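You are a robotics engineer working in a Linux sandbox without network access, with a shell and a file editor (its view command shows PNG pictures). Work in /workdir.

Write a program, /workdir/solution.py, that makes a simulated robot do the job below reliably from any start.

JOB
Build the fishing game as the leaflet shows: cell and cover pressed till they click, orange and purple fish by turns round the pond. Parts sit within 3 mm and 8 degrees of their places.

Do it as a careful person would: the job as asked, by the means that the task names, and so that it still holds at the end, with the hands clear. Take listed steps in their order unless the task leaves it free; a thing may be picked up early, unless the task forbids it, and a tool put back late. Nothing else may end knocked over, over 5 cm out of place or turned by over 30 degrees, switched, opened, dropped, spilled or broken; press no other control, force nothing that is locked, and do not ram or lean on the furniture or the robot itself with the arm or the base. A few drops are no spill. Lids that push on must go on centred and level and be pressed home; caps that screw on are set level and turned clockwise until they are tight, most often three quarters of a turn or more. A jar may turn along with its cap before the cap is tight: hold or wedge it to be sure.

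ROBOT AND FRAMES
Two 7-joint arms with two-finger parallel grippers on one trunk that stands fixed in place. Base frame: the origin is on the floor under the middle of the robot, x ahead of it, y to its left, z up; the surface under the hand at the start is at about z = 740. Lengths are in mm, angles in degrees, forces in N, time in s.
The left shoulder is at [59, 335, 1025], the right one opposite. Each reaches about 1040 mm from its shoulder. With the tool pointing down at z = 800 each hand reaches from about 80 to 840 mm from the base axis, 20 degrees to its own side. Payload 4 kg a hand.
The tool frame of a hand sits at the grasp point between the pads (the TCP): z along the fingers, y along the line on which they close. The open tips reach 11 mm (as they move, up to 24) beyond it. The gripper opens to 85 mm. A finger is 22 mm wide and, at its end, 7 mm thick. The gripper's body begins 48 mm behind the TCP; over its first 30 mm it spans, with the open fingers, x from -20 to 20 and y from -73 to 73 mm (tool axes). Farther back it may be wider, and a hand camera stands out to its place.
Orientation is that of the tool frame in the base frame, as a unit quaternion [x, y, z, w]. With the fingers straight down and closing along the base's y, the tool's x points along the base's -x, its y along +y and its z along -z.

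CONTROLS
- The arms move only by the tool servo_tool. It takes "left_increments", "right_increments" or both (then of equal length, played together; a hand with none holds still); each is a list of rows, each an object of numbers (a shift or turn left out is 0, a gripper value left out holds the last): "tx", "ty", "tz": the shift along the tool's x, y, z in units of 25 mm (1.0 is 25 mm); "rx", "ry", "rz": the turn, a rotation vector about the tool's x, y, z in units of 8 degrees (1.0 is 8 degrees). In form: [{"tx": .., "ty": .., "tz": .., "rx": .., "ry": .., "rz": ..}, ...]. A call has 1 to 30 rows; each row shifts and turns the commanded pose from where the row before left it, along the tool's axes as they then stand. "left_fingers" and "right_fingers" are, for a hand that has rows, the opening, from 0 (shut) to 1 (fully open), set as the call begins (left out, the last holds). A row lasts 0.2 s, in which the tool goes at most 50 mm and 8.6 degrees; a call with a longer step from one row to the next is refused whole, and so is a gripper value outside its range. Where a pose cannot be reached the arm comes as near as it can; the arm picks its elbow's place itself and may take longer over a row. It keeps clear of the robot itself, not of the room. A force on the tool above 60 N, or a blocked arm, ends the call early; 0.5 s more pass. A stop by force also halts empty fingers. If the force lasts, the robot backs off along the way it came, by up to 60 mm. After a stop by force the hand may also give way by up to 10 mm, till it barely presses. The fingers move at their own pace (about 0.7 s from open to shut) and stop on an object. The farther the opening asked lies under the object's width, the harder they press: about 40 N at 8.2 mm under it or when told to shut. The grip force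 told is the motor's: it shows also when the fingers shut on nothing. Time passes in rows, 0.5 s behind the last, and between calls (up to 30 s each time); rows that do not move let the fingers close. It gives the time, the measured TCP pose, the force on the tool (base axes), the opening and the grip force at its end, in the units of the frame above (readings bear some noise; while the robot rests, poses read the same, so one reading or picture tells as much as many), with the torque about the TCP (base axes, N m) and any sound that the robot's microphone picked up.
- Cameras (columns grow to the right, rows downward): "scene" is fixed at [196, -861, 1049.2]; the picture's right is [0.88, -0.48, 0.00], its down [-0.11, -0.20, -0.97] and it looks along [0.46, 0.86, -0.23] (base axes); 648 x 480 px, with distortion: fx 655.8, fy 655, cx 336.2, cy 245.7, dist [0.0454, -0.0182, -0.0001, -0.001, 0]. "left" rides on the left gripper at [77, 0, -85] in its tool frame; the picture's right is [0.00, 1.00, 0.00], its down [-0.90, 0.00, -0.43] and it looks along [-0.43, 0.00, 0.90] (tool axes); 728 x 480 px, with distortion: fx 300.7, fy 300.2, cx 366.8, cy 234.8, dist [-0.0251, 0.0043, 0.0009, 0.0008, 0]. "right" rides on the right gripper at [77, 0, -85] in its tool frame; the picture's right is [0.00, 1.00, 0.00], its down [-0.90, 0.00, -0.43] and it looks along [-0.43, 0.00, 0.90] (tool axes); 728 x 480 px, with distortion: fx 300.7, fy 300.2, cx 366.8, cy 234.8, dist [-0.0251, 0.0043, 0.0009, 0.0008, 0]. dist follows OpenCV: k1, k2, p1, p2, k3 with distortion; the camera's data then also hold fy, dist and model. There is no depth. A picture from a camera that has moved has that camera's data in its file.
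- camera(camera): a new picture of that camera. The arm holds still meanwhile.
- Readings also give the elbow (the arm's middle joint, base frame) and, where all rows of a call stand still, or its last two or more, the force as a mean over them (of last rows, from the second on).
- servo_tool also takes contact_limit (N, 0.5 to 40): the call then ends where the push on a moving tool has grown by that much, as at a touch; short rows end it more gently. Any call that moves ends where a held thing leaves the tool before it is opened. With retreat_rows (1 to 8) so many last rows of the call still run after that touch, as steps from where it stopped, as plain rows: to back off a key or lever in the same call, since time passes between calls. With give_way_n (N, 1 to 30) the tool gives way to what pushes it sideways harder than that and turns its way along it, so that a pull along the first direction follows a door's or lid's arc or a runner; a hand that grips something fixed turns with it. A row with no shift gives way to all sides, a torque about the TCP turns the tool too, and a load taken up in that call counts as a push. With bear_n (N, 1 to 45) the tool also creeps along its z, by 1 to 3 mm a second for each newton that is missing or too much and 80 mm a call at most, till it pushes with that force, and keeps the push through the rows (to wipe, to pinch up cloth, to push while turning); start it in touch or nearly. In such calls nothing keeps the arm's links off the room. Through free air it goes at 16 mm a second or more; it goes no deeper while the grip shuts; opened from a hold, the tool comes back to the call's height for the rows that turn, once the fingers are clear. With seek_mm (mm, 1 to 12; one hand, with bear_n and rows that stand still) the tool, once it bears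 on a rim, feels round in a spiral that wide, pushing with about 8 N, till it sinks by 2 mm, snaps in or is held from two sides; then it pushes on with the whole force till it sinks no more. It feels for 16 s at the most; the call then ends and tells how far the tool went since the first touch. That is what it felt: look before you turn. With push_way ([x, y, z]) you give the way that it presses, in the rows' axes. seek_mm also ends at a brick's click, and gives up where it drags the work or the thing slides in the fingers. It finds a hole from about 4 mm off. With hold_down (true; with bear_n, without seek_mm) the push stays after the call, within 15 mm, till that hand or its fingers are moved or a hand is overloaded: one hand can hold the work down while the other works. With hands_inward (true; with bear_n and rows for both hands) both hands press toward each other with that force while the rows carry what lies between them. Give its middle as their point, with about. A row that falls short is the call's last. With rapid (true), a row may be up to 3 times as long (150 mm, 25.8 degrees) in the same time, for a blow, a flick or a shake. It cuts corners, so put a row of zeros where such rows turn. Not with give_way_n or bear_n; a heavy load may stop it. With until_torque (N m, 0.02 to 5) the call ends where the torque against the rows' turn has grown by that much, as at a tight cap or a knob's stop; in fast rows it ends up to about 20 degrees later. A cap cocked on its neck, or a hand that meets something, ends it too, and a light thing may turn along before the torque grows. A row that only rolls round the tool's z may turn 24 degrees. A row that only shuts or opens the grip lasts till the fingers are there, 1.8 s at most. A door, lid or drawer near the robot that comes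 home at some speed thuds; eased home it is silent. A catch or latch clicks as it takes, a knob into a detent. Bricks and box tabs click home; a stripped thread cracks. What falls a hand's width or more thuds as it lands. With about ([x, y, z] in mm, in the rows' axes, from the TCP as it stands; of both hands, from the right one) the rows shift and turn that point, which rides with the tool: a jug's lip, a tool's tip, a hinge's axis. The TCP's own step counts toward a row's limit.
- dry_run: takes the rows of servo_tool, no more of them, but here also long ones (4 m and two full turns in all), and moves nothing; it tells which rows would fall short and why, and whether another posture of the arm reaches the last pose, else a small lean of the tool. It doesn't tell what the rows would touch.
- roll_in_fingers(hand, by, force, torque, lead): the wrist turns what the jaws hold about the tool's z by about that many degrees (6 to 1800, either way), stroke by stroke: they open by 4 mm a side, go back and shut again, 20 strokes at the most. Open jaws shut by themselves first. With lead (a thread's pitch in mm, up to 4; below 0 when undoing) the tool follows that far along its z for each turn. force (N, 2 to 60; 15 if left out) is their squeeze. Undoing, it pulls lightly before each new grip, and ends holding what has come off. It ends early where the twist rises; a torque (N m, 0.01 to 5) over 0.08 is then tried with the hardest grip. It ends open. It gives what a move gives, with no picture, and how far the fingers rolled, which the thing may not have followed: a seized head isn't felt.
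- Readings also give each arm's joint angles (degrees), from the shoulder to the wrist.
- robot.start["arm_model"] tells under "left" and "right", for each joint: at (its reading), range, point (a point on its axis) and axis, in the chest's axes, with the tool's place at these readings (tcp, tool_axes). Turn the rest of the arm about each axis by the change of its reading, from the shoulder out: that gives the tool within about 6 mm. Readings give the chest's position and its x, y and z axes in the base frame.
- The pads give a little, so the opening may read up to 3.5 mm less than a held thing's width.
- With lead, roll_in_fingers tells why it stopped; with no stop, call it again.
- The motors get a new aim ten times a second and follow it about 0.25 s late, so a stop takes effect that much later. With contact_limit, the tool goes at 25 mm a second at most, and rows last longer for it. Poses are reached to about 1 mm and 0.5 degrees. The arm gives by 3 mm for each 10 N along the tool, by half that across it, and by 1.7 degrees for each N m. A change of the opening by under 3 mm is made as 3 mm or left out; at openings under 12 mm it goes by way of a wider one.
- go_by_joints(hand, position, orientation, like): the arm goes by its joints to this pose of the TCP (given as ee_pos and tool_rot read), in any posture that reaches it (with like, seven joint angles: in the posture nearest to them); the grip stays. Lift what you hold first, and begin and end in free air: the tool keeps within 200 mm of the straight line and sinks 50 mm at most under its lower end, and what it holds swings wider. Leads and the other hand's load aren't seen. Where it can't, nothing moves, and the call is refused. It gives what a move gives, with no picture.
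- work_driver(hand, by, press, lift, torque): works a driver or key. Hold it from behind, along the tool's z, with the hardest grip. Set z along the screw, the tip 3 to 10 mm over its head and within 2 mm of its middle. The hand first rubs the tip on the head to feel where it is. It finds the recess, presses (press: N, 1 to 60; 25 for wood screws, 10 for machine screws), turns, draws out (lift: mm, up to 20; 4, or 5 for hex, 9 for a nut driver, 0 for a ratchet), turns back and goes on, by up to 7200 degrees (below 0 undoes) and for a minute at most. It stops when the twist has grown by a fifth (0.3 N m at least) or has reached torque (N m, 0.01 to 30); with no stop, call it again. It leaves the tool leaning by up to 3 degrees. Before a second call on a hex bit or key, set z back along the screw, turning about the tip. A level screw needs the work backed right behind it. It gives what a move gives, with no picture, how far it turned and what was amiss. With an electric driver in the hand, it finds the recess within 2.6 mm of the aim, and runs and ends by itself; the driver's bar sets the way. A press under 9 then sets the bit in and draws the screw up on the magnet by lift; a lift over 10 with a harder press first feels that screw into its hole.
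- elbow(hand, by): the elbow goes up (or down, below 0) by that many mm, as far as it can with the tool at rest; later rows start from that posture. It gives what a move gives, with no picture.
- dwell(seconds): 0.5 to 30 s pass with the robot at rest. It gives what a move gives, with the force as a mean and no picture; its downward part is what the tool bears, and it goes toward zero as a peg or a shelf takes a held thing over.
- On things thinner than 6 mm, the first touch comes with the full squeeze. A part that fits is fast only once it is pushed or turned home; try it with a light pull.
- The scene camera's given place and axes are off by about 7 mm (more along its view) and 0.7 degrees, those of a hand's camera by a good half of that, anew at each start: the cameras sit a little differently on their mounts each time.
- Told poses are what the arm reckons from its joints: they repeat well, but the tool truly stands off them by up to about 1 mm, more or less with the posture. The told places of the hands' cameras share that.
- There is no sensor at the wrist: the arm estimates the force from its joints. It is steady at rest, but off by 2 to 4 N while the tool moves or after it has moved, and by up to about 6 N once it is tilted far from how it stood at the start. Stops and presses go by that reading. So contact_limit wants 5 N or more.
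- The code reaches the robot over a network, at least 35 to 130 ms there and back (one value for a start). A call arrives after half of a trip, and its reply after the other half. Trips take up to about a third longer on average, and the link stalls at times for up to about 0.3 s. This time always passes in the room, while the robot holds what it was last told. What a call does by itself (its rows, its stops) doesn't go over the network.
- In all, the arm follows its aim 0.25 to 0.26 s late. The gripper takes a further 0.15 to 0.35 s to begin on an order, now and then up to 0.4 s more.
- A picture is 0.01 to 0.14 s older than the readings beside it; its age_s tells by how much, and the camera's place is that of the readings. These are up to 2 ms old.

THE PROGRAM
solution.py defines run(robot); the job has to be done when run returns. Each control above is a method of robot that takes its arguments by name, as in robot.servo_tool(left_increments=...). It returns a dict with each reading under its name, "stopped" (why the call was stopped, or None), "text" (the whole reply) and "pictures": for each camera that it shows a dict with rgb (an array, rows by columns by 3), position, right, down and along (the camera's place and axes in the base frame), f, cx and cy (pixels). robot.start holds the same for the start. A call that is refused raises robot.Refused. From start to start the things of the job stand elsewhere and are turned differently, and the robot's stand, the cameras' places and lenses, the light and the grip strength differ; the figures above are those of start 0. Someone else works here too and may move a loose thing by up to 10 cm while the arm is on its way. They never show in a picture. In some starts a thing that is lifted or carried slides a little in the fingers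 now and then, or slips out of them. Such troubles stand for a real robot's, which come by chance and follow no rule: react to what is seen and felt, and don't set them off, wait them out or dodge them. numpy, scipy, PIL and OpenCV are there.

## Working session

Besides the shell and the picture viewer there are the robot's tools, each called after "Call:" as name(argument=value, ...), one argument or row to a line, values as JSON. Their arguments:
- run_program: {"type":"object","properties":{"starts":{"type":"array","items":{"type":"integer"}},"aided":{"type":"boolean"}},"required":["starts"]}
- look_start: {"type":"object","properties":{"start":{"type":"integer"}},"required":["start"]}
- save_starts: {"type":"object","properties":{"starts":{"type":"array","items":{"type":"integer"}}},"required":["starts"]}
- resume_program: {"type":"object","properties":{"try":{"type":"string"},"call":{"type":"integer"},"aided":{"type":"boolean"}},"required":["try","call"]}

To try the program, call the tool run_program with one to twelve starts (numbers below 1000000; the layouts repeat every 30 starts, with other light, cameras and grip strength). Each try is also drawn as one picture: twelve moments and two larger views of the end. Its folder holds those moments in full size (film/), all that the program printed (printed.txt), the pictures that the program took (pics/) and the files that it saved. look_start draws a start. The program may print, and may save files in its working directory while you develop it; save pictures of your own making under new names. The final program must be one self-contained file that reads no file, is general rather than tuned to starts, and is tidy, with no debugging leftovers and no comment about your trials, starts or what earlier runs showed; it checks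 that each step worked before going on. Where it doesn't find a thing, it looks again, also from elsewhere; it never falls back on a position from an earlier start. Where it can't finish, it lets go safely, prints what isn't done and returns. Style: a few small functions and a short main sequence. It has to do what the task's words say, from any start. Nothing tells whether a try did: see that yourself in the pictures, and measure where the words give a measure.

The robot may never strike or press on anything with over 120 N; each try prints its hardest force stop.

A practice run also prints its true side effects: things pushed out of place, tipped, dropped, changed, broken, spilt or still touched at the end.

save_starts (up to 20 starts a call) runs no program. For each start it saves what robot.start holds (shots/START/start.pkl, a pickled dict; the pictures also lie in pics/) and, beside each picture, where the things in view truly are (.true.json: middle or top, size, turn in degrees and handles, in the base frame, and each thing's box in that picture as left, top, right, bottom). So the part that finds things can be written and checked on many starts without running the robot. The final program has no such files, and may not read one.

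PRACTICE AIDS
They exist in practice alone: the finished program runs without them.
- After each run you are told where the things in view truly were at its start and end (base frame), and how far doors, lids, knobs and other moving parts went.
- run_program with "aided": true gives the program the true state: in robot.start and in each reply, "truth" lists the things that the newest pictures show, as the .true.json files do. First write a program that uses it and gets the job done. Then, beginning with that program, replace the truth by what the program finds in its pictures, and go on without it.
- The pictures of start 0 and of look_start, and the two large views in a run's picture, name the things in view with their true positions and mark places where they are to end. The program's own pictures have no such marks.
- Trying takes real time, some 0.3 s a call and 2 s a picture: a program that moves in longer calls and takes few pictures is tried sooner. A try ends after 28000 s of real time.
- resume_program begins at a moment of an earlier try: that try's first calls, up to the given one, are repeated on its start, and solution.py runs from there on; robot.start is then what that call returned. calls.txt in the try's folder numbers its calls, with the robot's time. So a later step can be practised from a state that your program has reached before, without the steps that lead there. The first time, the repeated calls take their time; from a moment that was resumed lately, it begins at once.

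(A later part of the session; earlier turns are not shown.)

```bash
cd /workdir/dev; cat p3_vision.py p4_hand.py p5_find.py
```

```text
# ---------------------------------------------------------------- seeing

NOMINAL_MOUNT = shift(77, 0, -85) @ turn(y=-25.5) @ turn(z=90)
COLOURS = ('green', 'blue', 'yellow', 'red', 'purple')
LEVEL = (20, 20, 0.3, 0.05, 0.05, 20)   # how far a fitted pose may spread: three shifts, three turns
UPRIGHT = (20, 20, 5, 0.05, 0.05, 20)
FREE = (10, 10, 10, 5, 5, 10)


class Shot:
    """One picture of the hand's camera, without lens distortion, and the tool's pose at that time."""

    def __init__(self, picture, tool, gap, mount):
        self.tool, self.gap, self.mount = tool, gap, mount
        self.focal = np.array([picture['f'], picture.get('fy', picture['f'])])
        self.centre = np.array([picture['cx'], picture['cy']])
        matrix = np.array([[self.focal[0], 0, self.centre[0]], [0, self.focal[1], self.centre[1]], [0, 0, 1]])
        self.rgb = cv2.undistort(picture['rgb'], matrix, np.array(picture.get('dist', np.zeros(5))))
        r, g, b = cv2.GaussianBlur(self.rgb.astype(np.float32), (0, 0), 0.7).transpose(2, 0, 1)
        grey = (r + g + b) / 3
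        self.channels = {'green': g - (r + b) / 2, 'blue': b - (r + g) / 2, 'yellow': (g - b) / 1.5, 'red': (r - g) / 1.5,
                         'purple': (r + b) / 2 - g, 'unlit': -b, 'light': np.minimum(r, b), 'dark': -grey, 'any': grey,
                         'pale': (np.minimum(np.minimum(r, g), b) + 1) / (np.maximum(np.maximum(r, g), b) + 1)}
        self.hue = cv2.cvtColor(np.dstack([r, g, b]), cv2.COLOR_RGB2HSV)[..., 0]
        self.fingers = finger_solids(gap)

    @property
    def camera(self):
        return self.tool @ self.mount

    def project(self, view, points):
        seen = apply(view, points)
        return seen[..., :2] / seen[..., 2:].clip(1) * self.focal + self.centre

    def blockers(self, others):
        """The solids of the fingers and of the other (part, pose), each with its pose before the camera."""
        return [(self.fingers, inv(self.mount))] + [(part.solids, inv(self.camera) @ pose) for part, pose in others]

    def sees(self, pixels, others):
        """Which pixels lie in the picture and show neither the fingers nor the other (part, pose)."""
        hidden = np.zeros(self.rgb.shape[:2], np.uint8)
        for solids, view in self.blockers(others):
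            for solid in solids:
                cv2.fillConvexPoly(hidden, cv2.convexHull(self.project(view, solid.points).astype(np.int32)), 1)
        return map_coordinates(cv2.dilate(hidden, np.ones((7, 7))), [pixels[..., 1], pixels[..., 0]], order=0, cval=1) == 0

    def read(self, channel, pixels):
        return map_coordinates(self.channels[channel], [pixels[..., 1], pixels[..., 0]], order=1, mode='nearest')


def trace(shot, solid, view):
    """Points along a solid's outline in the picture, with their outward normals there."""
    pixels = shot.project(view, solid.points)
    first = cv2.convexHull(pixels.astype(np.float32), returnPoints=False).ravel()
    last = np.roll(first, -1)
    run = pixels[last] - pixels[first]
    length = norm(run, axis=1) + 1e-9
    ends = length.cumsum()
    along = np.arange(0.5, ends[-1], np.clip(ends[-1] / 150, 1.5, 5))
    k = np.searchsorted(ends, along)
    back = ((ends[k] - along) / length[k])[:, None]
    return solid.points[first[k]] * back + solid.points[last[k]] * (1 - back), run[k, ::-1] * (1, -1) / length[k, None]


def visible_outline(shot, part, solids, view, blockers):
    """The traced points that neither the part itself nor the blockers (solids, view) hide."""
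    eye, found = inv(view)[:3, 3], []
    for solid in solids:
        points, normals = trace(shot, solid, view)
        hidden = (abs(shot.project(view, points) - shot.centre) > shot.centre - 12).any(axis=1)
        for other in part.solids:
            hidden |= other.blocks(eye, points, -0.3)
        for other in solids:
            if other is not solid and np.ptp(other.points, axis=0).all():
                hidden |= other.blocks(eye, points, -0.1, reach=3)
        for others, their_view in blockers:
            for other in others:
                hidden |= other.blocks(inv(their_view)[:3, 3], apply(inv(their_view) @ view, points), 1.2)
        found.append(np.c_[points, normals][~hidden])
    return np.hsplit(np.vstack(found), [3])


def nearest_edges(shot, channel, pixels, normals, reach):
    """Looks along each normal for the channel's edge; gives its pixel, and whether there is one."""
    steps = np.arange(-reach - 1, reach + 1.1, 0.5)
    line = pixels[:, None] + steps[:, None] * normals[:, None]
    profile = shot.read(channel, line)
    if channel in COLOURS and reach > 3:    # from afar, shading inside the part must not count as an edge
        profile *= 100 / (shot.read('any', line) + 10)
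    drop, steps = profile[:, :-2] - profile[:, 2:], steps[1:-1]
    drop = abs(drop) if channel == 'any' else drop
    before, peak, after, steps = drop[:, :-2], drop[:, 1:-1], drop[:, 2:], steps[1:-1]
    strength = peak * (peak > 3.5) * (peak >= before) * (peak >= after) * (1 - 0.3 * (steps / reach) ** 2)
    offsets = steps + 0.25 * (before - after) / np.minimum(before - 2 * peak + after, -1e-9)
    offset = np.take_along_axis(offsets, strength.argmax(axis=1)[:, None], axis=1)
    return pixels + offset * normals, strength.any(axis=1)


def fit(scene, spread, reaches):
    """Finds the unknowns that lay outlines on edges, given how far each may spread from 0.

    scene(unknowns) lists (shot, part, view, blockers). Gives the unknowns, and for each
    entry of the scene its outlines' counts of points on an edge and points in view.
    """
    spread, x = np.array(spread, float), np.zeros(len(spread))
    for reach in reaches:
        matches = []
        for entry, (shot, part, view, blockers) in enumerate(scene(x)):
            for channel, solids in part.outlines:
                points, normals = visible_outline(shot, part, solids, view, blockers)
                edges, found = nearest_edges(shot, channel, shot.project(view, points), normals, reach)
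                matches.append((entry, points[found], edges[found], normals[found], len(found)))

        def misses(x):
            entries = scene(x)
            return [((entries[i][0].project(entries[i][2], points) - edges) * normals).sum(axis=1)
                    for i, points, edges, normals, _ in matches]

        miss = np.concatenate(misses(x))
        slope = np.stack([(np.concatenate(misses(x + 0.01 * e)) - miss) / 0.01 for e in np.eye(len(x))], axis=1)
        step = np.zeros(len(x))
        for _ in range(6):
            weight = 1 / (1 + ((miss + slope @ step) / max(0.5, reach / 5)) ** 2)
            step = -np.linalg.solve(slope.T * weight @ slope + np.diag(spread ** -2), slope.T * weight @ miss + x / spread ** 2)
        x = x + step
    counts = [[] for _ in scene(x)]
    for (entry, *_, in_view), miss in zip(matches, misses(x)):
        counts[entry].append(((abs(miss) < 1.2).sum(), in_view))
    return x, [np.array(c) for c in counts]


def locate(shots, part, guess, spread=LEVEL, others=(), reaches=(8, 5, 3, 2, 2), axes=None):
    """Refines a part's pose; also gives the least share of its outline that lies on edges in any shot.

    others lists the (part, pose) that may hide it. The spread counts along the part's axes, or the given ones.
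    """
    axes = guess if axes is None else axes
    views = [(shot, inv(shot.camera), shot.blockers(others)) for shot in shots]

    def moved(x):
        return axes @ twist(x) @ inv(axes) @ guess

    x, counts = fit(lambda x: [(shot, part, view @ moved(x), hiding) for shot, view, hiding in views], spread, reaches)
    return moved(x), min(on_edge.sum() / max(in_view.sum(), 30) for on_edge, in_view in map(np.transpose, counts))


def colour_share(shot, part, pose, others=()):
    """How much of a strip just inside the part's outline has its colour."""
    view = inv(shot.camera) @ pose
    points, normals = visible_outline(shot, part, part.outlines[0][1], view, shot.blockers(others))
    columns, rows = (shot.project(view, points) - 2.5 * normals).round().astype(int).T
    right = shot.channels['pale'][rows, columns] > 0.75
    if part.hues:
        right = ~right & ((shot.hue[rows, columns] - part.hues[0]) % 360 < part.hues[1] - part.hues[0])
    return right.sum() / max(len(right), 10)


def facing(shots, fish, others=()):
    """A fish's pose, turned so that its x axis points midway between its eyes."""
    angles = np.arange(0, 360, 2)
    outward = rings((1, 0), sides=len(angles))
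    evidence = np.zeros(len(angles))
    for shot in shots:
        view = inv(shot.camera) @ fish
        for height in (18.5, 19.5, 20.5, 21.5):
            points = 12 * outward + (0, 0, height)
            sight = inv(view)[:3, 3] - points
            weight = ((sight * outward).sum(axis=1) / norm(sight, axis=1) - 0.2).clip(0)
            for solids, their_view in shot.blockers(others):
                for solid in solids:
                    weight *= ~solid.blocks(inv(their_view)[:3, 3], apply(inv(their_view) @ view, points), 1)
            evidence += weight * (shot.read('pale', shot.project(view, points)) - 0.62).clip(-0.15, 0.15)
    eyes = abs(abs(wrap(angles[:, None] - angles)) - 38) <= 14
    return fish @ turn(z=angles[gaussian_filter(eyes @ evidence, 2, mode='wrap').argmax()])


# ---------------------------------------------------------------- moving

SHOULDER = np.array([59, -335, 1025])
REACH = 700                 # from the shoulder to the wrist, at ease
YAW_RANGE = (-135, 205)     # of the tool, with the wrist flipped


class Trouble(Exception):
    """A step went wrong in a way that looking again may mend."""


def heading(pose):
    """The tool's yaw, counted through the range that the wrist can turn."""
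    return wrap(yaw_of(pose) - np.mean(YAW_RANGE)) + np.mean(YAW_RANGE)


def bearing(place):
    return np.degrees(np.arctan2(place[1] - SHOULDER[1], place[0] - SHOULDER[0]))


def stretch(tool):
    return norm((tool @ (0, 0, -310, 1))[..., :3] - SHOULDER, axis=-1)


def strain(tool):
    """How awkward the tool's poses are; 1000 or more where the arm can't take them."""
    place = tool[..., :3, 3].T
    twisted, leaning, beyond = abs(heading(tool) - bearing(place) - 10), tilt_of(tool @ turn(y=180)), stretch(tool) - REACH
    return 0.03 * twisted + leaning + beyond.clip(0) + 1000 * ((twisted > 150) | (leaning > 55) | (beyond > 22))


def viewpoint(target, distance, yaw=0.0, lean=0.0):
    """The tool's pose from which the camera sees the target, tipped toward the shoulder as far as needed."""
    way = bearing(target)
    for tip in range(0, 45, 2):
        attitude = turn(z=way) @ turn(y=-tip) @ turn(z=yaw - way) @ pointing_down(0, lean)
        tool = shift(*(target - apply(attitude @ NOMINAL_MOUNT, (0, 0, distance)))) @ attitude
        if stretch(tool) < REACH:
            break
    return tool


def raised(pose, height):
    return shift(z=max(0, height - pose[2, 3])) @ pose


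def rows_along(path, pace):
    rows = []
    for start, end in zip(path, path[1:]):
        way = inv(start) @ end
        spin = rotation_of(way)
        count = int(max(norm(way[:3, 3]) / pace, norm(spin) / 7)) + 1
        for i in range(count):
            step = np.r_[turn(*(-spin * i / count))[:3, :3] @ way[:3, 3] / 25, spin / 8] / count
            rows.append(dict(zip(('tx', 'ty', 'tz', 'rx', 'ry', 'rz'), step.tolist())))
    return rows


class Hand:
    def __init__(self, robot, side):
        self.robot, self.side = robot, side
        self.mount, self.clicks = NOMINAL_MOUNT, 0
        self.note(robot.start)

    def note(self, reply):
        self.reply = reply
        self.pose = shift(*reply[self.side + '_ee_pos'])
        self.pose[:3, :3] = Rotation.from_quat(reply[self.side + '_tool_rot']).as_matrix()
        self.gap = reply[self.side + '_finger_gap']
        self.clicks += any(sound in str(reply.get('heard')) for sound in ('snap', 'click'))
        return reply['stopped']

    def servo(self, rows, gap=None, **options):
        """Plays the rows; gives why they stopped early, if they did."""
        if gap is not None:
            options[self.side + '_fingers'] = float(np.clip(gap / 85, 0, 1))
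        for first in range(0, len(rows), 30):
            stopped = self.note(self.robot.servo_tool(**{self.side + '_increments': rows[first:first + 30]}, **options))
            if stopped:
                return stopped

    def move(self, *path, gap=None, pace=30.0, rest=0, **options):
        return self.servo(rows_along([self.pose, *path], pace) + [{}] * rest, gap, **options)

    def travel(self, goal, height, gap=None):
        """Goes up to that height, across the way that the wrist can turn, and down."""
        path = [goal]
        swing = heading(goal) - heading(self.pose)
        if norm((goal - self.pose)[:2, 3]) > 12 or abs(swing) > 15:
            up, over = raised(self.pose, height), raised(goal, height)
            midway = shift(*(up + over)[:3, 3] / 2) @ pointing_down(heading(up) + swing / 2)
            path = [up, midway, over, goal] if abs(swing) > 150 else [up, over, goal]
        stopped = self.move(*path, gap=gap, rest=2)
        if stopped:
            raise Trouble(stopped)

    def set_gap(self, gap):
        self.servo([{}] * 5, gap)

    def shoot(self):
        picture = self.robot.camera(camera=self.side)['pictures'][self.side]
        axes = np.c_[picture['right'], picture['down'], picture['along']]
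        self.pose[:3, :3] = Rotation.from_matrix(axes @ NOMINAL_MOUNT[:3, :3].T).as_matrix()
        return Shot(picture, self.pose.copy(), self.gap, self.mount)


# ---------------------------------------------------------------- finding

WORK_AREA = (300, 800), (-620, 250)
MOUNT_SPREAD = (8, 8, 8, 0.4, 0.4, 0.4)


def mount_from_pads(shot):
    """Where the camera sits on the hand, from the open fingers in its picture."""
    pads, view = pad_faces(shot.gap), inv(NOMINAL_MOUNT)
    points, normals = visible_outline(shot, pads, pads.outlines[0][1], view, [])
    offsets = box(np.arange(-13, 14), np.arange(-13, 14), np.arange(-24, 25, 1.5))
    pixels = shot.project(np.eye(4), apply(view, points[::5]) - offsets[:, None])
    inside, outside = (np.log(shot.read('any', pixels + side * normals[::5]) + 10) for side in (-2.5, 2.5))
    rough = NOMINAL_MOUNT @ shift(*offsets[abs(inside - outside).clip(0, 0.5).sum(axis=1).argmax()])
    x, (counts,) = fit(lambda x: [(shot, pads, inv(rough @ twist(x)), [])], MOUNT_SPREAD, (4, 3, 2, 2))
    return rough @ twist(x), counts[0, 0] / counts[0, 1]




def patches_like(shot, channel, radius, height, others):
    """Places in the work area, at that height, where a patch of that radius stands out."""
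    spans = [np.arange(*span, radius / 4) for span in WORK_AREA]
    grid = box(*spans, [height]).reshape(*map(len, spans), 3)
    pixels = shot.project(inv(shot.camera), grid)
    seen, values = shot.sees(pixels, others) * 1.0, shot.read(channel, pixels)
    near, far = (gaussian_filter(values * seen, sigma) / (gaussian_filter(seen, sigma) + 1e-6) for sigma in (2, 5))
    response = (near - far) * seen
    peaks = (response == maximum_filter(response, 7)) & (response > 3)
    return grid[peaks][np.argsort(-response[peaks])[:20]]


def best_guess(shot, part, poses, others):
    """Slides the part's outline about each pose; gives the best score and pose."""
    step = part.size / 22
    offsets = box(np.arange(-4, 5) * step, np.arange(-4, 5) * step, [0])
    view, best = inv(shot.camera), (0, None)
    for pose in poses:
        probe = max(1.5, 0.8 * step * shot.focal[0] / (view @ pose)[2, 3])
        scores = []
        for channel, solids in part.outlines:
            points, normals = (found[::2] for found in visible_outline(shot, part, solids, view @ pose, []))
            pixels = shot.project(view, apply(pose, points) + offsets[:, None])
            drop = shot.read(channel, pixels - probe * normals) - shot.read(channel, pixels + probe * normals)
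            scores.append(np.tanh((0.6 * abs(drop) if channel == 'any' else drop) / 25))
        score = np.hstack(scores).sum(axis=1) / max(20, np.hstack(scores).shape[1])
        pose = shift(*offsets[score.argmax()]) @ pose
        if score.max() > best[0] and colour_share(shot, part, pose, others) > 0.3:
            best = score.max(), pose
    return best


def search(shot, part, table, others=()):
    """The poses at which the part seems to stand in a picture, the likeliest first."""
    guesses = []
    for channel, middle, radius in part.patches:
        attitudes = [turn(z=yaw) @ inv(shift(*middle)) for yaw in np.arange(0, part.period or 1, 15)]
        for place in patches_like(shot, channel, radius, table + middle[2], others):
            guesses.append(best_guess(shot, part, shift(*place) @ attitudes, others))
    found = []
    for score, guess in sorted(guesses, key=lambda guess: -guess[0])[:7]:
        if score > 0.25:
            reaches = (14, 10, 7, 5, 3, 2, 2) if part.size > 60 else (4, 3, 2, 2)
            pose, support = locate([shot], part, guess, others=others, reaches=reaches)
            found.append((support * colour_share(shot, part, pose, others) * np.sqrt(score), pose))
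    found.sort(key=lambda entry: -entry[0])
    return [pose for k, (quality, pose) in enumerate(found)
            if quality > 0.4 and all(apart(pose, better) > 10 for _, better in found[:k])]
```

```bash
cd /workdir/dev; cat p6_build.py trailer.py lib.py; ls /workdir/runs; df -h /workdir
```

```text
# ---------------------------------------------------------------- the bench

LOOKOUTS = [(570, -330, 0), (620, 10, 30), (450, -130, 0), (700, -200, 0), (600, -470, -30), (500, 130, 30),
            (600, -300, 70), (620, 0, -40)]     # x and y of the spot looked at, and the tool's yaw


class Bench:
    """The hand, and what it has seen of the table and the game so far."""

    def __init__(self, hand):
        self.hand, self.table, self.lookouts = hand, TABLE, list(LOOKOUTS)
        self.tub = None
        self.fitted = []        # (part, its pose on the tub)
        self.load = None        # (part, its pose in the hand)

    def others(self):
        """The known (part, pose) that can hide another."""
        known = [(part, self.tub @ seat) for part, seat in self.fitted]
        return known + ([(self.load[0], self.hand.pose @ self.load[1])] if self.load else [])

    def go(self, goal, gap=None):
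        """Travels with the fingers, and what they hold, above all parts on the table."""
        hanging = 30 if self.load is None else (apply(self.hand.pose @ self.load[1], self.load[0].points)[:, 2] * -1 + self.hand.pose[2, 3]).max()
        self.hand.travel(goal, self.table + 45 + max(hanging, 28), gap)

    def look(self, target, distance, yaw, lean=0.0):
        self.go(viewpoint(np.asarray(target, float), distance, yaw, lean), None if self.load else 85)
        return self.hand.shoot()


def sightings(bench, part):
    """Looks from one place after another, and yields the poses at which the part seems to stand."""
    for lookout in list(bench.lookouts):
        shot = bench.look((*lookout[:2], bench.table), 300, lookout[2])
        found = [pose for pose in search(shot, part, bench.table, bench.others())
                 if all(other is not part or apart(pose, place) > 18 for other, place in bench.others())]
        if part in FISH:
            found.sort(key=lambda pose: -norm(pose[:2, 3] - SHOULDER[:2]))
        for pose in found[:3]:
            bench.lookouts.sort(key=lambda other: other != lookout)
            yield pose


def two_views(bench, part, pose, facing_it=False):
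    middle = apply(pose, part.points.mean(axis=0))
    side = wrap(yaw_of(pose) + 180 - bearing(middle)).clip(-100, 100) if facing_it else 0
    yaws = bearing(middle) + side + np.array([-45, 45])
    yaws = yaws[np.argsort(abs(yaws - heading(bench.hand.pose)))]
    return [bench.look(middle, 170 + 0.2 * part.size, yaw, 15 if part in FISH else 5) for yaw in yaws]


def find(bench, part):
    """The pose of a loose part, measured from two sides."""
    for guess in sightings(bench, part):
        shots, others = two_views(bench, part, guess), bench.others()
        near = [pose for pose in search(shots[-1], part, guess[2, 3], others) if apart(pose, guess) < 10 + part.size / 3]
        pose, support = locate(shots, part, near[0] if near else guess, UPRIGHT, others)
        if support > 0.55 and min(colour_share(shot, part, pose, others) for shot in shots) > 0.6:
            return facing(shots, pose, others) if part in FISH else pose
    raise Trouble(f'the {part.name} is nowhere to be seen')


def track_tub(bench, shots):
    """Updates the tub's pose from new pictures; tells whether it was where it was thought to be."""
    pose, support = locate(shots, TUB, bench.tub, others=bench.others())
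    if support > 0.6:
        bench.tub = pose
    return support > 0.6


def find_tub(bench):
    for guess in sightings(bench, TUB):
        bench.tub = guess
        return
    raise Trouble('the tub is nowhere to be seen')


def calibrate(bench):
    """Measures the camera's mount, the table's height and the tub's pose together."""
    hand, tub = bench.hand, find(bench, TUB)
    shots = [bench.look(apply(tub, (35, 0, 10)), 200, yaw, lean) for yaw, lean in ((-45, 0), (45, 25), (135, 0))]
    pads = pad_faces(hand.gap)

    def scene(x):
        mount, pose = hand.mount @ twist(x[:6]), tub @ twist([*x[6:9], 0, 0, x[9]])
        return [entry for shot in shots for entry in
                ((shot, TUB, inv(shot.tool @ mount) @ pose, [(shot.fingers, inv(mount))]), (shot, pads, inv(mount), []))]

    x, counts = fit(scene, [*MOUNT_SPREAD, 5, 5, 5, 5], (8, 5, 3, 2, 2))
    if any(on_edge < 0.6 * in_view for (on_edge, in_view), in counts[::2]):
        raise Trouble('the views of the tub do not agree')
    hand.mount, bench.tub = hand.mount @ twist(x[:6]), tub @ twist([*x[6:9], 0, 0, x[9]])
    bench.table = bench.tub[2, 3]


# ---------------------------------------------------------------- taking and fitting

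def plan(part, pose, seats):
    """Chooses the grip that strains the arm least at both ends.

    Gives the seat, the turn about z by which the part counts as lying otherwise, and the tool's pose on it then.
    """
    grips = np.array([shift(z=8 * abs(np.sin(np.radians(lean)))) @ grip @ turn(y=lean) @ shift(z=-tip_reach(part.width))
                      for grip in part.grips for lean in range(-30, 31, 2)])
    options = []
    for spin in np.arange(-180, 180, part.period or 15) if part.period < 360 else [0]:
        taking = strain(pose @ turn(z=spin) @ grips) + (10 * abs(spin) if part in FISH else 0)
        for seat in seats:
            cost = taking + strain(seat @ grips) + 0.02 * abs(wrap(yaw_of(seat) - yaw_of(pose) - spin))
            options.append((cost.min(), seat, turn(z=spin), grips[cost.argmin()]))
    return min(options, key=lambda option: option[0])[1:]


def pick(bench, part, pose, grip):
    hand = bench.hand
    above = part.points[:, 2].max() - (grip @ (0, 0, tip_reach(part.width), 1))[2] + 14
    bench.go(shift(z=above) @ pose @ grip, part.width + (10 if part in FISH else 14))
    hand.set_gap(part.width + (10 if part in FISH else 14))
    seen, support = locate([hand.shoot()], part, pose, (5, 5, 0.1, 0.05, 0.05, 5 if part.period else 0.05), bench.others(), (4, 3, 2, 2))
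    if support < 0.45:
        raise Trouble(f'the {part.name} is no longer where it was')
    goal = seen @ grip
    if hand.move(shift(z=7) @ goal, pace=5, contact_limit=8) or hand.move(goal, pace=3, contact_limit=8):
        raise Trouble(f'the fingers met something on their way to the {part.name}')
    hand.set_gap(part.width - 9)
    if abs(hand.gap - part.width) > 2.5:
        raise Trouble(f'the fingers did not close on the {part.name}')
    held = inv(hand.pose) @ seen
    bench.load = part, shift(y=-apply(held, (grip @ (0, 0, tip_reach(part.width), 1))[:3])[1]) @ held
    if hand.move(shift(z=15) @ hand.pose, pace=5):
        raise Trouble(f'the {part.name} did not come along')


def track_load(bench, shot):
    """Updates the held part's pose in the hand."""
    (part, held), hand = bench.load, bench.hand
    pads = hand.pose @ shift(z=tip_reach(part.width) - 3)
    spread = (2, 0.4, 0.15, 0.3, 0.3, 1 if part.period else 0.05)
    pose, support = locate([shot], part, hand.pose @ held, spread, reaches=(4, 3, 2, 2), axes=pads)
    if support < 0.4 or abs(hand.gap - part.width) > 3:
        raise Trouble(f'the {part.name} has slipped')
    bench.load = part, inv(hand.pose) @ pose


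def aim(bench, seat):
    """Brings the held part over its seat on the tub, and sights both; gives the tool's pose that seats it."""
    part = bench.load[0]
    for _ in range(6):
        before = bench.tub @ seat @ inv(bench.load[1])
        bench.go(shift(z=part.entry + 14) @ before)
        shot = bench.hand.shoot()
        track_load(bench, shot)
        if not track_tub(bench, [shot]):
            find_tub(bench)
        elif apart(before, goal := bench.tub @ seat @ inv(bench.load[1])) < 3:
            return goal
    raise Trouble(f'the {part.name} could not be brought over its seat')


def insert(bench, seat):
    """Lowers the held part into its seat, feeling round about where it meets a rim, and lets go."""
    part, hand = bench.load[0], bench.hand
    for x, y in ((0, 0), (0, 0), (1, 0), (-1, 0), (0, 1), (0, -1), (2, 0), (-2, 0)):
        goal = aim(bench, seat)
        goal = shift(*apply(turn(z=yaw_of(goal)), (x, y, 0))) @ goal
        hand.move(shift(z=part.entry + 7) @ goal, pace=4, rest=1, contact_limit=8)
        hand.move(shift(z=part.entry + 2) @ goal, pace=3, rest=1, contact_limit=8)
        hand.move(shift(z=-3) @ goal, pace=1.5, contact_limit=6)
        if hand.pose[2, 3] - goal[2, 3] < part.proud + 2.5:
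            return let_go(bench)
    raise Trouble(f'the {part.name} does not go into its seat')


def let_go(bench):
    hand = bench.hand
    hand.set_gap(hand.gap + 6)
    bench.load = None
    hand.move(shift(z=25) @ hand.pose, pace=8)


def press(bench, part, seat):
    """Presses a part with the shut fingertips, harder and harder until it clicks."""
    hand = bench.hand
    goal = bench.tub @ seat @ part.button @ shift(z=-tip_reach(0))
    bench.go(shift(z=part.proud + 12) @ goal, 0)
    hand.set_gap(0)
    if not track_tub(bench, [hand.shoot()]):
        raise Trouble('the tub has moved')
    goal, clicks = bench.tub @ seat @ part.button @ shift(z=-tip_reach(0)), hand.clicks
    hand.move(shift(z=part.proud + 4) @ goal, pace=3, rest=1)
    hand.move(goal, pace=2, contact_limit=6)
    for force in (12, 22, 32, 42):
        if hand.clicks == clicks:
            hand.servo([{}] * 7, bear_n=force)
    hand.move(shift(z=25) @ hand.pose, pace=10)
    return hand.clicks > clicks


def inspect(bench, part, seat):
    """Where the part lies against its seat, seen from two sides."""
    for _ in range(3):
        shots = two_views(bench, part, bench.tub @ seat, part in FISH)
        pose, support = locate(shots, TUB, bench.tub, others=bench.others() + [(part, bench.tub @ seat)])
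        if support > 0.6:
            bench.tub = pose
            spread = (3, 3, 3, 2, 2, 5 if part.period else 0.05)
            pose, support = locate(shots, part, bench.tub @ seat, spread, bench.others(), (5, 3, 2, 2))
            if support < 0.45:
                raise Trouble(f'the {part.name} is not in its seat')
            return inv(bench.tub @ seat) @ (facing(shots, pose, bench.others()) if part in FISH else pose)
        find_tub(bench)
    raise Trouble('the tub does not keep its place')


def install(bench, part, seats):
    pose = find(bench, part)
    seat, spin, grip = plan(part, pose, [bench.tub @ seat for seat in seats])
    seat = inv(bench.tub) @ seat
    pick(bench, part, pose @ spin, grip)
    insert(bench, seat)
    if part.proud:
        print('  clicked', press(bench, part, seat))
    off = inspect(bench, part, seat)
    print('  OFF', part.name, P(off))
    bench.fitted.append((part, seat))


def attempt(step, bench, *arguments):
    for _ in range(4):
        try:
            return step(bench, *arguments)
        except Trouble as trouble:
            print(f'Trouble: {trouble}')
            if bench.load and abs(bench.hand.gap - bench.load[0].width) < 3:
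                raise
            bench.load = None
            bench.hand.move(shift(z=25) @ bench.hand.pose, pace=8)
    raise Trouble('too many')


def get_ready(robot):
    left, hand = Hand(robot, 'left'), Hand(robot, 'right')
    hand.mount, _ = mount_from_pads(hand.shoot())
    left.move(shift(380, 420, 1080) @ pointing_down(-20)); print(TP(left.pose), left.reply['left_joint angles'])
    hand.move(shift(560, -300, 1050) @ pointing_down())
    hand.note(robot.go_by_joints(hand='right', position=[560, -300, 1050], orientation=[0, 1, 0, 0],
                                 like=[-24, 45, -50, 75, -135, -75, -30]))
    return hand


def run(robot):
    bench = Bench(get_ready(robot))
    attempt(calibrate, bench)
    for part in (MOTOR, GEAR, CELL, DISC, COVER):
        attempt(install, bench, part, [part.seat])
    for fish, holes in ((ORANGE, HOLES[0::2]), (PURPLE, HOLES[1::2])):
        for _ in range(3):
            seats = [DISC.seat @ hole @ fish.seat for hole in holes]
            attempt(install, bench, fish, [seat for seat in seats if all(apart(seat, taken) > 1 for _, taken in bench.fitted)])
    bench.look(apply(bench.tub, (35, 0, 10)), 260, 0)


# ================= development only
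import pickle, traceback
np.set_printoptions(precision=2, suppress=True, linewidth=170)
def P(pose): return np.r_[pose[:3,3], rotation_of(pose)]
def TP(pose): return np.r_[pose[:3,3], yaw_of(pose)]
_print=print; _file=[]
def print(*a,**k):
    k.pop('file',None); _print(*a,**k,file=_file[0],flush=True)
    if str(a[0]).startswith(('Trouble','Not done','Done','EVAL','Traceback','The ')): _print(str(a[0])[:150])
LAST={}
def evaluate():
    out=[]; worst=0
    def add(name,t,tub,seat,mid,dyaw,period):
        T=shift(*tub['centre'][:2],740)@turn(z=tub['yaw'])@shift(-30); c=apply(inv(T),t['centre'])
        seats=seat if isinstance(seat,list) else [seat]; s=min(seats,key=lambda s:norm(apply(s,mid)-c)); e=c-apply(s,mid)
        ey=wrap(t['yaw']+dyaw-tub['yaw']-yaw_of(s),period) if period else 0; tilt=0 if name=='cell' else t['tilt']
        bad=norm(e)>2.8 or abs(ey)>7 or tilt>6
        out.append(('BAD ' if bad else '')+f"{name[:3]} {norm(e):.1f}/{ey:.0f}/{tilt}"); return bad
    bad=0
    for part,mid,dyaw,period in ((MOTOR,(10.7,0,8),0,360),(GEAR,(0,0,7.5),0,0),(CELL,(0,0,7.3),90,180),(DISC,(0,0,14),0,60),(COVER,(0,0,9),0,360)):
        if part.name in LAST: bad+=add(part.name,*LAST[part.name],part.seat,mid,dyaw,period)
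    tub=[t for t in STATE['truth'] if t['name']=='game tub']; n=0
    for t in STATE['truth']:
        for part,holes in ((ORANGE,HOLES[::2]),(PURPLE,HOLES[1::2])):
            if t['name']==part.name and tub: n+=1; bad+=add(part.name,t,tub[0],[DISC.seat@h@part.seat for h in holes],(0,0,15.7),-90,360)
    if LAST: print('EVAL '+('ok ' if not bad and n==6 else 'FAIL ')+' '.join(out))
LOG=[]; STATE={'truth':[], 'calls':0, 'stack':[]}
NAMES={'tub':'game tub','motor':'game motor','gear':'drive gear','cell':'red cell','disc':'pond disc','cover':'motor cover','orange fish':'orange fish','purple fish':'purple fish'}
def truth_near(part,pose):
    c=[t for t in STATE['truth'] if t['name']==NAMES.get(part.name)]
    if not c: return ''
    t=min(c,key=lambda t:norm(np.array(t['centre'][:2])-pose[:2,3]))
    mid=apply(pose,{'tub':(30,0,14.3),'motor':(10.7,0,6.8),'gear':(0,0,6.3),'cell':(0,0,6.3),'disc':(0,0,13.3),'cover':(0,0,9.4)}.get(part.name,(0,0,14.5)))
    return f"truth-est {np.array(t['centre'])-mid} yaw {wrap(t['yaw']+{'cell':90,'orange fish':-90,'purple fish':-90}.get(part.name,0)-yaw_of(pose)):.0f} tilt {t['tilt']}/{tilt_of(pose):.0f}"
class Spy:
    def __init__(s,r): s.r=r; s.start=r.start; s.Refused=r.Refused
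    def __getattr__(s,name):
        f=getattr(s.r,name)
        def call(**kw):
            out=f(**kw); STATE['calls']+=name!='dry_run'; STATE['time']=out.get('time',STATE.get('time'))
            if name=='camera':
                t=out.get('truth') or []; STATE['truth']=t['things'] if isinstance(t,dict) else t; STATE['picture']=out['pictures'].get('right')
                tub=[t for t in STATE['truth'] if t['name']=='game tub']
                for k,v in NAMES.items():
                    for t in STATE['truth']:
                        if t['name']==v and tub: LAST[k]=(t,tub[0])
            if out.get('heard'): print('    HEARD',out['heard'],'call',STATE['calls'])
            if out.get('stopped') and 'as was asked' not in out['stopped']: print('    STOP',out['stopped'][:200],'call',STATE['calls'],STATE['stack'])
            return out
        return call
_shoot=Hand.shoot
def shoot(self):
    s=_shoot(self); s.index=len(LOG); b=STATE.get('bench')
    LOG.append(('/'.join(STATE['stack']),STATE['picture'],s.tool,s.gap,s.mount,STATE['truth'],b and b.load and (b.load[0].name,b.load[1]),b and b.tub)); return s
Hand.shoot=shoot
_locate=locate
def locate(shots,part,guess,*a,**k):
    p,s=_locate(shots,part,guess,*a,**k)
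    if 'search' not in STATE['stack']: print(f"    {'/'.join(STATE['stack'][1:])} #{shots[-1].index} {part.name} {s:.2f} moved {P(inv(guess)@p)}",truth_near(part,p))
    return p,s
def traced(name):
    f=globals()[name]
    def g(*a,**k):
        if a and isinstance(a[0],Bench): STATE['bench']=a[0]
        if name=='install': print(f"== {a[1].name} t={STATE['time']} call {STATE['calls']}")
        if name=='let_go' and a[0].load: h=a[0].hand; print('    let go at',P(inv(a[0].tub)@h.pose@a[0].load[1]),'F',h.reply['right_force'])
        STATE['stack'].append(name)
        try: out=f(*a,**k)
        finally: STATE['stack'].pop()
        if name=='find': print('    found',TP(out),truth_near(a[1],out))
        if name=='calibrate': print('    mount',P(inv(NOMINAL_MOUNT)@a[0].hand.mount),'tub',TP(a[0].tub))
        if name=='pick': h=a[0].hand; print('    picked: tool yaw %.0f lean %.0f gap %.1f'%(heading(h.pose),tilt_of(h.pose@turn(y=180)),h.gap))
        return out
    globals()[name]=g
for n in 'install calibrate find search pick aim insert press inspect track_load track_tub find_tub let_go set_down'.split():
    if n in globals(): traced(n)
_run=run
def run(robot):
    _file[:]=[open('log.txt','w')]; LOG.clear(); LAST.clear()
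    try: _run(Spy(robot))
    except Exception: print(traceback.format_exc()); _print(traceback.format_exc()[-300:])
    finally:
        evaluate()
        for i,e in enumerate(LOG):
            p=dict(e[1]); p['rgb']=cv2.imencode('.png',p['rgb'])[1]; LOG[i]=(e[0],p,*e[2:])
        pickle.dump(LOG,open('log.pkl','wb'))
import pickle,time,json,glob,sys,os
exec(''.join(open('/workdir/dev/'+f).read() for f in ['p1_geometry.py','p2_parts.py','p3_vision.py','p4_hand.py','p5_find.py','p6_build.py','dbg_draw.py']))
np.set_printoptions(precision=2, suppress=True, linewidth=170)
def P(pose): return np.r_[pose[:3,3], rotation_of(pose)]
def TP(pose): return np.r_[pose[:3,3], yaw_of(pose)]
def load(run):
    f=glob.glob('/workdir/runs/%s*/log.pkl'%run)[0]
    L=pickle.load(open(f,'rb'))
    class Lazy:
        def __len__(s): return len(L)
        def __getitem__(s,i):
            e=L[i]; p=dict(e[1])
            if p['rgb'].ndim<3: p['rgb']=cv2.imdecode(p['rgb'],1)
            return (e[0],Shot(p,e[2],e[3],e[4]),*e[5:])
        raw=L
    return Lazy()
def crop(shot,point,half=60,z=4,items=()):
    im=overlay(shot,items,z); u,v=(shot.project(inv(shot.camera),[point])[0]*z).astype(int)
    im=cv2.copyMakeBorder(im,*[half*z]*4,cv2.BORDER_CONSTANT); u=np.clip(u,0,im.shape[1]-2*half*z); v=np.clip(v,0,im.shape[0]-2*half*z)
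    return im[v:v+2*half*z,u:u+2*half*z].copy()
def sheet(ims,cols,name='a'):
    ims=list(ims)+[np.zeros_like(ims[0])]*(-len(ims)%cols)
    cv2.imwrite('/workdir/v/%s.png'%name,np.vstack([np.hstack(ims[i:i+cols]) for i in range(0,len(ims),cols)]))
def label(im,t): cv2.putText(im,t,(3,14),0,.45,(0,255,255),1); return im
NAMES={'tub':'game tub','motor':'game motor','gear':'drive gear','cell':'red cell','disc':'pond disc','cover':'motor cover','orange fish':'orange fish','purple fish':'purple fish'}
def true_poses(part,things):
    return [shift(*th['centre'][:2],th['foot_top_z'][0]+.7)@turn(z=th['yaw'])@{'tub':shift(-30),'motor':shift(-10.7),'cell':turn(z=90)}.get(part.name,turn(z=-90) if 'fish' in part.name else np.eye(4)) for th in things if th['name']==NAMES[part.name]]
def start_shot(k,side='right'):
    st=pickle.load(open(f'/workdir/shots/{k}/start.pkl','rb'))
    class R: start=st; camera=staticmethod(lambda camera: st)
    h=Hand(R,side); s=h.shoot(); s.mount,_=mount_from_pads(s)
    return s,json.load(open(f'/workdir/shots/{k}/pics/000_{side}.true.json'))['things']
003_start0
004_start24
005_start24
006_start24
007_start0
008_start0
009_start0
010_start1
010_start2
010_start3
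011_start10
011_start11
011_start12
011_start13
011_start4
011_start5
011_start6
011_start7
011_start8
011_start9
Filesystem      Size  Used Avail Use% Mounted on
/dev/vda        252G  2.7G   79G   4% /
```

```bash
cd /workdir/runs; head -c 1500 011_start12/log.txt; echo; cat 011_start12/calls.txt | head; echo ----; grep -n -A14 "== disc" 011_start7/log.txt | cut -c1-220; echo ---; grep -n -A24 "== disc" 011_start13/log.txt | cut -c1-220; ls 011_start7
```

```text
[ 380.9   419.3  1079.9   -19.92] [-77.1, 33.8, -100.7, 95.3, 33.1, 91.5, 175.2]
Traceback (most recent call last):
  File "solution.py", line 906, in run
    try: _run(Spy(robot))
         ~~~~^^^^^^^^^^^^
  File "solution.py", line 816, in run
    bench = Bench(get_ready(robot))
                  ~~~~~~~~~^^^^^^^
  File "solution.py", line 810, in get_ready
    hand.note(robot.go_by_joints(hand='right', position=[560, -300, 1050], orientation=[0, 1, 0, 0],
              ~~~~~~~~~~~~~~~~~~^^^^^^^^^^^^^^^^^^^^^^^^^^^^^^^^^^^^^^^^^^^^^^^^^^^^^^^^^^^^^^^^^^^^
  File "solution.py", line 866, in call
    out=f(**kw); STATE['calls']+=name!='dry_run'; STATE['time']=out.get('time',STATE.get('time'))
Refused: it found no way there; nothing moved

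EVAL FAIL BAD mot 101.5/-12/0 BAD gea 201.4/0/0 BAD cel 212.2/38/0 BAD dis 207.4/-26/0 BAD cov 133.1/-14/0 BAD ora 227.9/98/0 BAD pur 143.6/63/0 BAD ora 188.6/148/0 BAD pur 119.3/-127/0 BAD ora 152.0/-162/0 BAD pur 97.5/-77/0

1 0.1 s camera
2 3.8 s servo_tool
3 5.1 s servo_tool
----
41:== disc t=175.1 call 95
42-    find #32 disc 0.99 moved [ 0.01  0.08 -0.   -0.02 -0.03 -0.03] truth-est [ 0.27  0.23 -0.33] yaw -120 tilt 0/0
43-    found [530.74  98.77 741.03  20.65] truth-est [ 0.27  0.23 -0.33] yaw -120 tilt 0/0
44-    pick #33 disc 0.97 moved [ 0.06 -0.11  0.25  0.01 -0.01  0.02] truth-est [ 0.39  0.27 -0.58] yaw 0 tilt 0/0
45-    picked: tool yaw 50 lean 0 gap 21.6
46-    insert/aim/track_load #34 disc 0.14 moved [-0.4   0.22 -0.03  0.03  0.07 -0.04] truth-est [-0.18  0.84 -8.45] yaw 1 tilt 3/0
47-Trouble: the disc has slipped
48-Traceback (most recent call last):
49-  File "solution.py", line 906, in run
50-    try: _run(Spy(robot))
51-         ~~~~^^^^^^^^^^^^
52-  File "solution.py", line 819, in run
53-    attempt(install, bench, part, [part.seat])
54-    ~~~~~~~^^^^^^^^^^^^^^^^^^^^^^^^^^^^^^^^^^^
55-  File "solution.py", line 795, in attempt
---
46:== disc t=204.9 call 105
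47-    find #36 disc 0.98 moved [ 0.    0.31 -0.39  0.02 -0.01 -0.01] truth-est [ 0.65 -0.74  0.09] yaw -120 tilt 0/0
48-    found [529.36 124.75 740.61  12.  ] truth-est [ 0.65 -0.74  0.09] yaw -120 tilt 0/0
49-    pick #37 disc 0.98 moved [ 0.04  0.09  0.21 -0.    0.    0.  ] truth-est [ 0.57 -0.67 -0.11] yaw -0 tilt 0/0
50-    picked: tool yaw 27 lean 0 gap 22.1
51-    STOP stopped in row 11 (right hand): the held thing left the tool; the commanded pose is now the measured one call 121 ['install', 'insert', 'aim']
52-Trouble: stopped in row 11 (right hand): the held thing left the tool; the commanded pose is now the measured one
53:== disc t=234.1 call 122
54-Trouble: the disc is nowhere to be seen
55:== disc t=267.1 call 139
56-Trouble: the disc is nowhere to be seen
57:== disc t=300.7 call 156
58-Trouble: the disc is nowhere to be seen
59-Traceback (most recent call last):
60-  File "solution.py", line 906, in run
61-    try: _run(Spy(robot))
62-         ~~~~^^^^^^^^^^^^
63-  File "solution.py", line 819, in run
64-    attempt(install, bench, part, [part.seat])
65-    ~~~~~~~^^^^^^^^^^^^^^^^^^^^^^^^^^^^^^^^^^^
66-  File "solution.py", line 802, in attempt
67-    raise Trouble('too many')
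68-<run_path>.Trouble: too many
69-
70-EVAL FAIL mot 1.4/0/0 gea 1.3/0/0 cel 1.0/0/0 BAD dis 41.5/-2/8 BAD cov 159.6/24/0 BAD ora 236.5/108/0 BAD pur 152.4/73/0 BAD ora 198.5/158/0 BAD pur 138.8/-117/0 BAD ora 163.5/-152/0 BAD pur 119.9/-67/0
calls.txt
film
film.png
log.pkl
log.txt
pics
printed.txt
solution.py
```

```bash
cd /workdir/runs; grep -n "OFF\|Trouble\|==" 011_start5/log.txt 011_start6/log.txt 011_start8/log.txt | cut -c1-200; cat 011_start8/printed.txt | tail -20 | cut -c1-400
```

```text
011_start5/log.txt:5:== motor t=40.8 call 16
011_start5/log.txt:16:  OFF motor [-0.16 -0.05 -0.35 -0.44 -1.28 -0.04]
011_start5/log.txt:17:== gear t=101.5 call 46
011_start5/log.txt:27:  OFF gear [-0.02 -0.11 -0.06  1.75  0.39 -0.  ]
011_start5/log.txt:28:== cell t=141.6 call 70
011_start5/log.txt:41:  OFF cell [-0.44  0.03  0.15  0.33  0.34 -0.16]
011_start5/log.txt:42:== disc t=193.4 call 103
011_start5/log.txt:52:  OFF disc [-0.34 -0.19 -0.24  0.17 -0.07  0.29]
011_start5/log.txt:53:== cover t=235.6 call 129
011_start5/log.txt:68:  OFF cover [-0.07 -0.05 -0.11 -0.06 -0.45  0.09]
011_start5/log.txt:69:== orange fish t=292.4 call 168
011_start5/log.txt:79:  OFF orange fish [-0.73 -0.26  0.   -0.08 -0.07  0.  ]
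011_start5/log.txt:80:== orange fish t=335.1 call 194
011_start5/log.txt:90:  OFF orange fish [ 0.73 -0.15  0.1  -0.09 -0.3   0.  ]
011_start5/log.txt:91:== orange fish t=378.0 call 218
011_start5/log.txt:101:  OFF orange fish [ 0.53 -0.27 -0.06  0.17  0.24 -0.  ]
011_start5/log.txt:102:== purple fish t=423.9 call 243
011_start5/log.txt:112:  OFF purple fish [-0.02 -0.97 -0.09 -0.38  0.32 -2.  ]
011_start5/log.txt:113:== purple fish t=464.9 call 267
011_start5/log.txt:123:  OFF purple fish [-1.19  0.1   0.02  0.09  0.52 -0.  ]
011_start5/log.txt:124:== purple fish t=507.7 call 291
011_start5/log.txt:134:  OFF purple fish [ 0.85  0.7   0.    0.09 -0.14 16.  ]
011_start6/log.txt:5:== motor t=47.0 call 16
011_start6/log.txt:15:  OFF motor [ 1.04 -0.06 -0.23  1.15 -1.86 -0.61]
011_start6/log.txt:16:== gear t=91.7 call 40
011_start6/log.txt:26:  OFF gear [-0.47  0.44  0.18  2.08  1.44  0.  ]
011_start6/log.txt:27:== cell t=130.9 call 64
011_start6/log.txt:40:  OFF cell [-0.06 -0.04 -0.04  0.37  1.07 -0.44]
011_start6/log.txt:41:== disc t=179.9 call 95
011_start6/log.txt:51:  OFF disc [-0.13  0.18  0.2   0.06  0.21  0.47]
011_start6/log.txt:52:== cover t=223.8 call 121
011_start6/log.txt:65:  OFF cover [ 0.13 -0.14 -0.12 -0.07 -0.79  0.15]
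011_start6/log.txt:66:== orange fish t=272.9 call 153
011_start6/log.txt:76:  OFF orange fish [ 0.68 -1.23  0.09  0.01 -0.16  2.  ]
011_start6/log.txt:77:== orange fish t=312.9 call 177
011_start6/log.txt:87:  OFF orange fish [-0.65  0.37  0.24 -0.36 -0.27  0.  ]
011_start6/log.txt:88:== orange fish t=355.3 call 201
011_start6/log.txt:98:  OFF orange fish [  0.01   0.85   0.37  -0.01   0.18 -18.  ]
011_start6/log.txt:99:== purple fish t=403.5 call 226
011_start6/log.txt:109:  OFF purple fish [-1.09 -0.03 -0.13 -0.11  1.18 -2.  ]
011_start6/log.txt:110:== purple fish t=445.1 call 250
011_start6/log.txt:120:  OFF purple fish [ 0.82 -0.39 -0.26 -0.04 -0.23  0.  ]
011_start6/log.txt:121:== purple fish t=487.1 call 274
011_start6/log.txt:131:  OFF purple fish [ 0.71 -0.42  0.02 -0.08 -0.68 -0.  ]
011_start8/log.txt:5:== motor t=41.4 call 16
011_start8/log.txt:15:  OFF motor [ 0.22  0.19 -0.03 -0.95 -0.69  0.18]
011_start8/log.txt:16:== gear t=88.7 call 40
011_start8/log.txt:26:  OFF gear [-0.37  0.4   0.15  1.96  0.97 -0.  ]
011_start8/log.txt:27:== cell t=128.9 call 64
011_start8/log.txt:41:  OFF cell [-0.03 -0.03  0.02  0.48  0.37  0.02]
011_start8/log.txt:42:== disc t=196.2 call 103
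011_start8/log.txt:52:  OFF disc [-0.08 -0.34  0.15  0.11  0.09 -0.06]
011_start8/log.txt:53:== cover t=244.8 call 131
011_start8/log.txt:66:  OFF cover [-0.34 -0.24 -0.05 -0.07 -0.07  0.02]
011_start8/log.txt:67:== orange fish t=303.5 call 167
011_start8/log.txt:78:  OFF orange fish [-0.86  0.21 -0.02 -0.44  0.15 -2.  ]
011_start8/log.txt:79:== orange fish t=354.1 call 195
011_start8/log.txt:89:  OFF orange fish [ 0.64  0.1   0.2   0.09 -0.16  2.  ]
011_start8/log.txt:90:== orange fish t=399.2 call 221
011_start8/log.txt:100:  OFF orange fish [-0.64 -0.92  0.02  0.34 -0.64 -2.  ]
011_start8/log.txt:101:== purple fish t=445.2 call 245
011_start8/log.txt:107:Trouble: stopped in row 4 (right hand): the held thing left the tool; the commanded pose is now the measured one
011_start8/log.txt:108:== purple fish t=470.9 call 260
011_start8/log.txt:119:  OFF purple fish [-0.98 -0.19 -0.13  0.21  0.54 -0.  ]
011_start8/log.txt:120:== purple fish t=518.8 call 288
011_start8/log.txt:127:Trouble: stopped in row 4 (right hand): the held thing left the tool; the commanded pose is now the measured one
011_start8/log.txt:128:== purple fish t=551.4 call 307
011_start8/log.txt:133:Trouble: the purple fish is nowhere to be seen
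011_start8/log.txt:134:== purple fish t=614.9 call 340
011_start8/log.txt:138:Trouble: the purple fish is nowhere to be seen
011_start8/log.txt:139:== purple fish t=671.6 call 369
011_start8/log.txt:144:Trouble: the purple fish is nowhere to be seen
011_start8/log.txt:153:    raise Trouble('too many')
011_start8/log.txt:154:<run_path>.Trouble: too many
Trouble: stopped in row 4 (right hand): the held thing left the tool; the commanded pose is now the measured one
Trouble: stopped in row 4 (right hand): the held thing left the tool; the commanded pose is now the measured one
Trouble: the purple fish is nowhere to be seen
Trouble: the purple fish is nowhere to be seen
Trouble: the purple fish is nowhere to be seen
Traceback (most recent call last):
  File "solution.py", line 906, in run
    try: _run(Spy(robot))
         ~~~~^^^^^^^^^^^^
  File "solution.py", li
r seat in seats if all(apart(seat, taken) > 1 for _, taken in bench.fitted)])
    ~~~~~~~^^^^^^^^^^^^^^^^^^^^^^^^^^^^^^^^^^^^^^^^^^^^^^^^^^^^^^^^^^^^^^^^^^^^^^^^^^^^^^^^^^^^^^^^^^^^^^^^^^^^^^^^^^^^
  File "solution.py", line 802, in attempt
    raise Trouble('too many')
<run_path>.Trouble: too many

EVAL FAIL mot 0.5/0/0 gea 0.8/0/0 cel 0.7/-1/0 dis 0.0/0/0 cov 0.9/0/0 ora 1.0/1/0 BAD pur 156.1/178/33 ora 0.1/-1/0 pur 0.1/0/0 ora 1.0/-3/0 BAD pur 
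```

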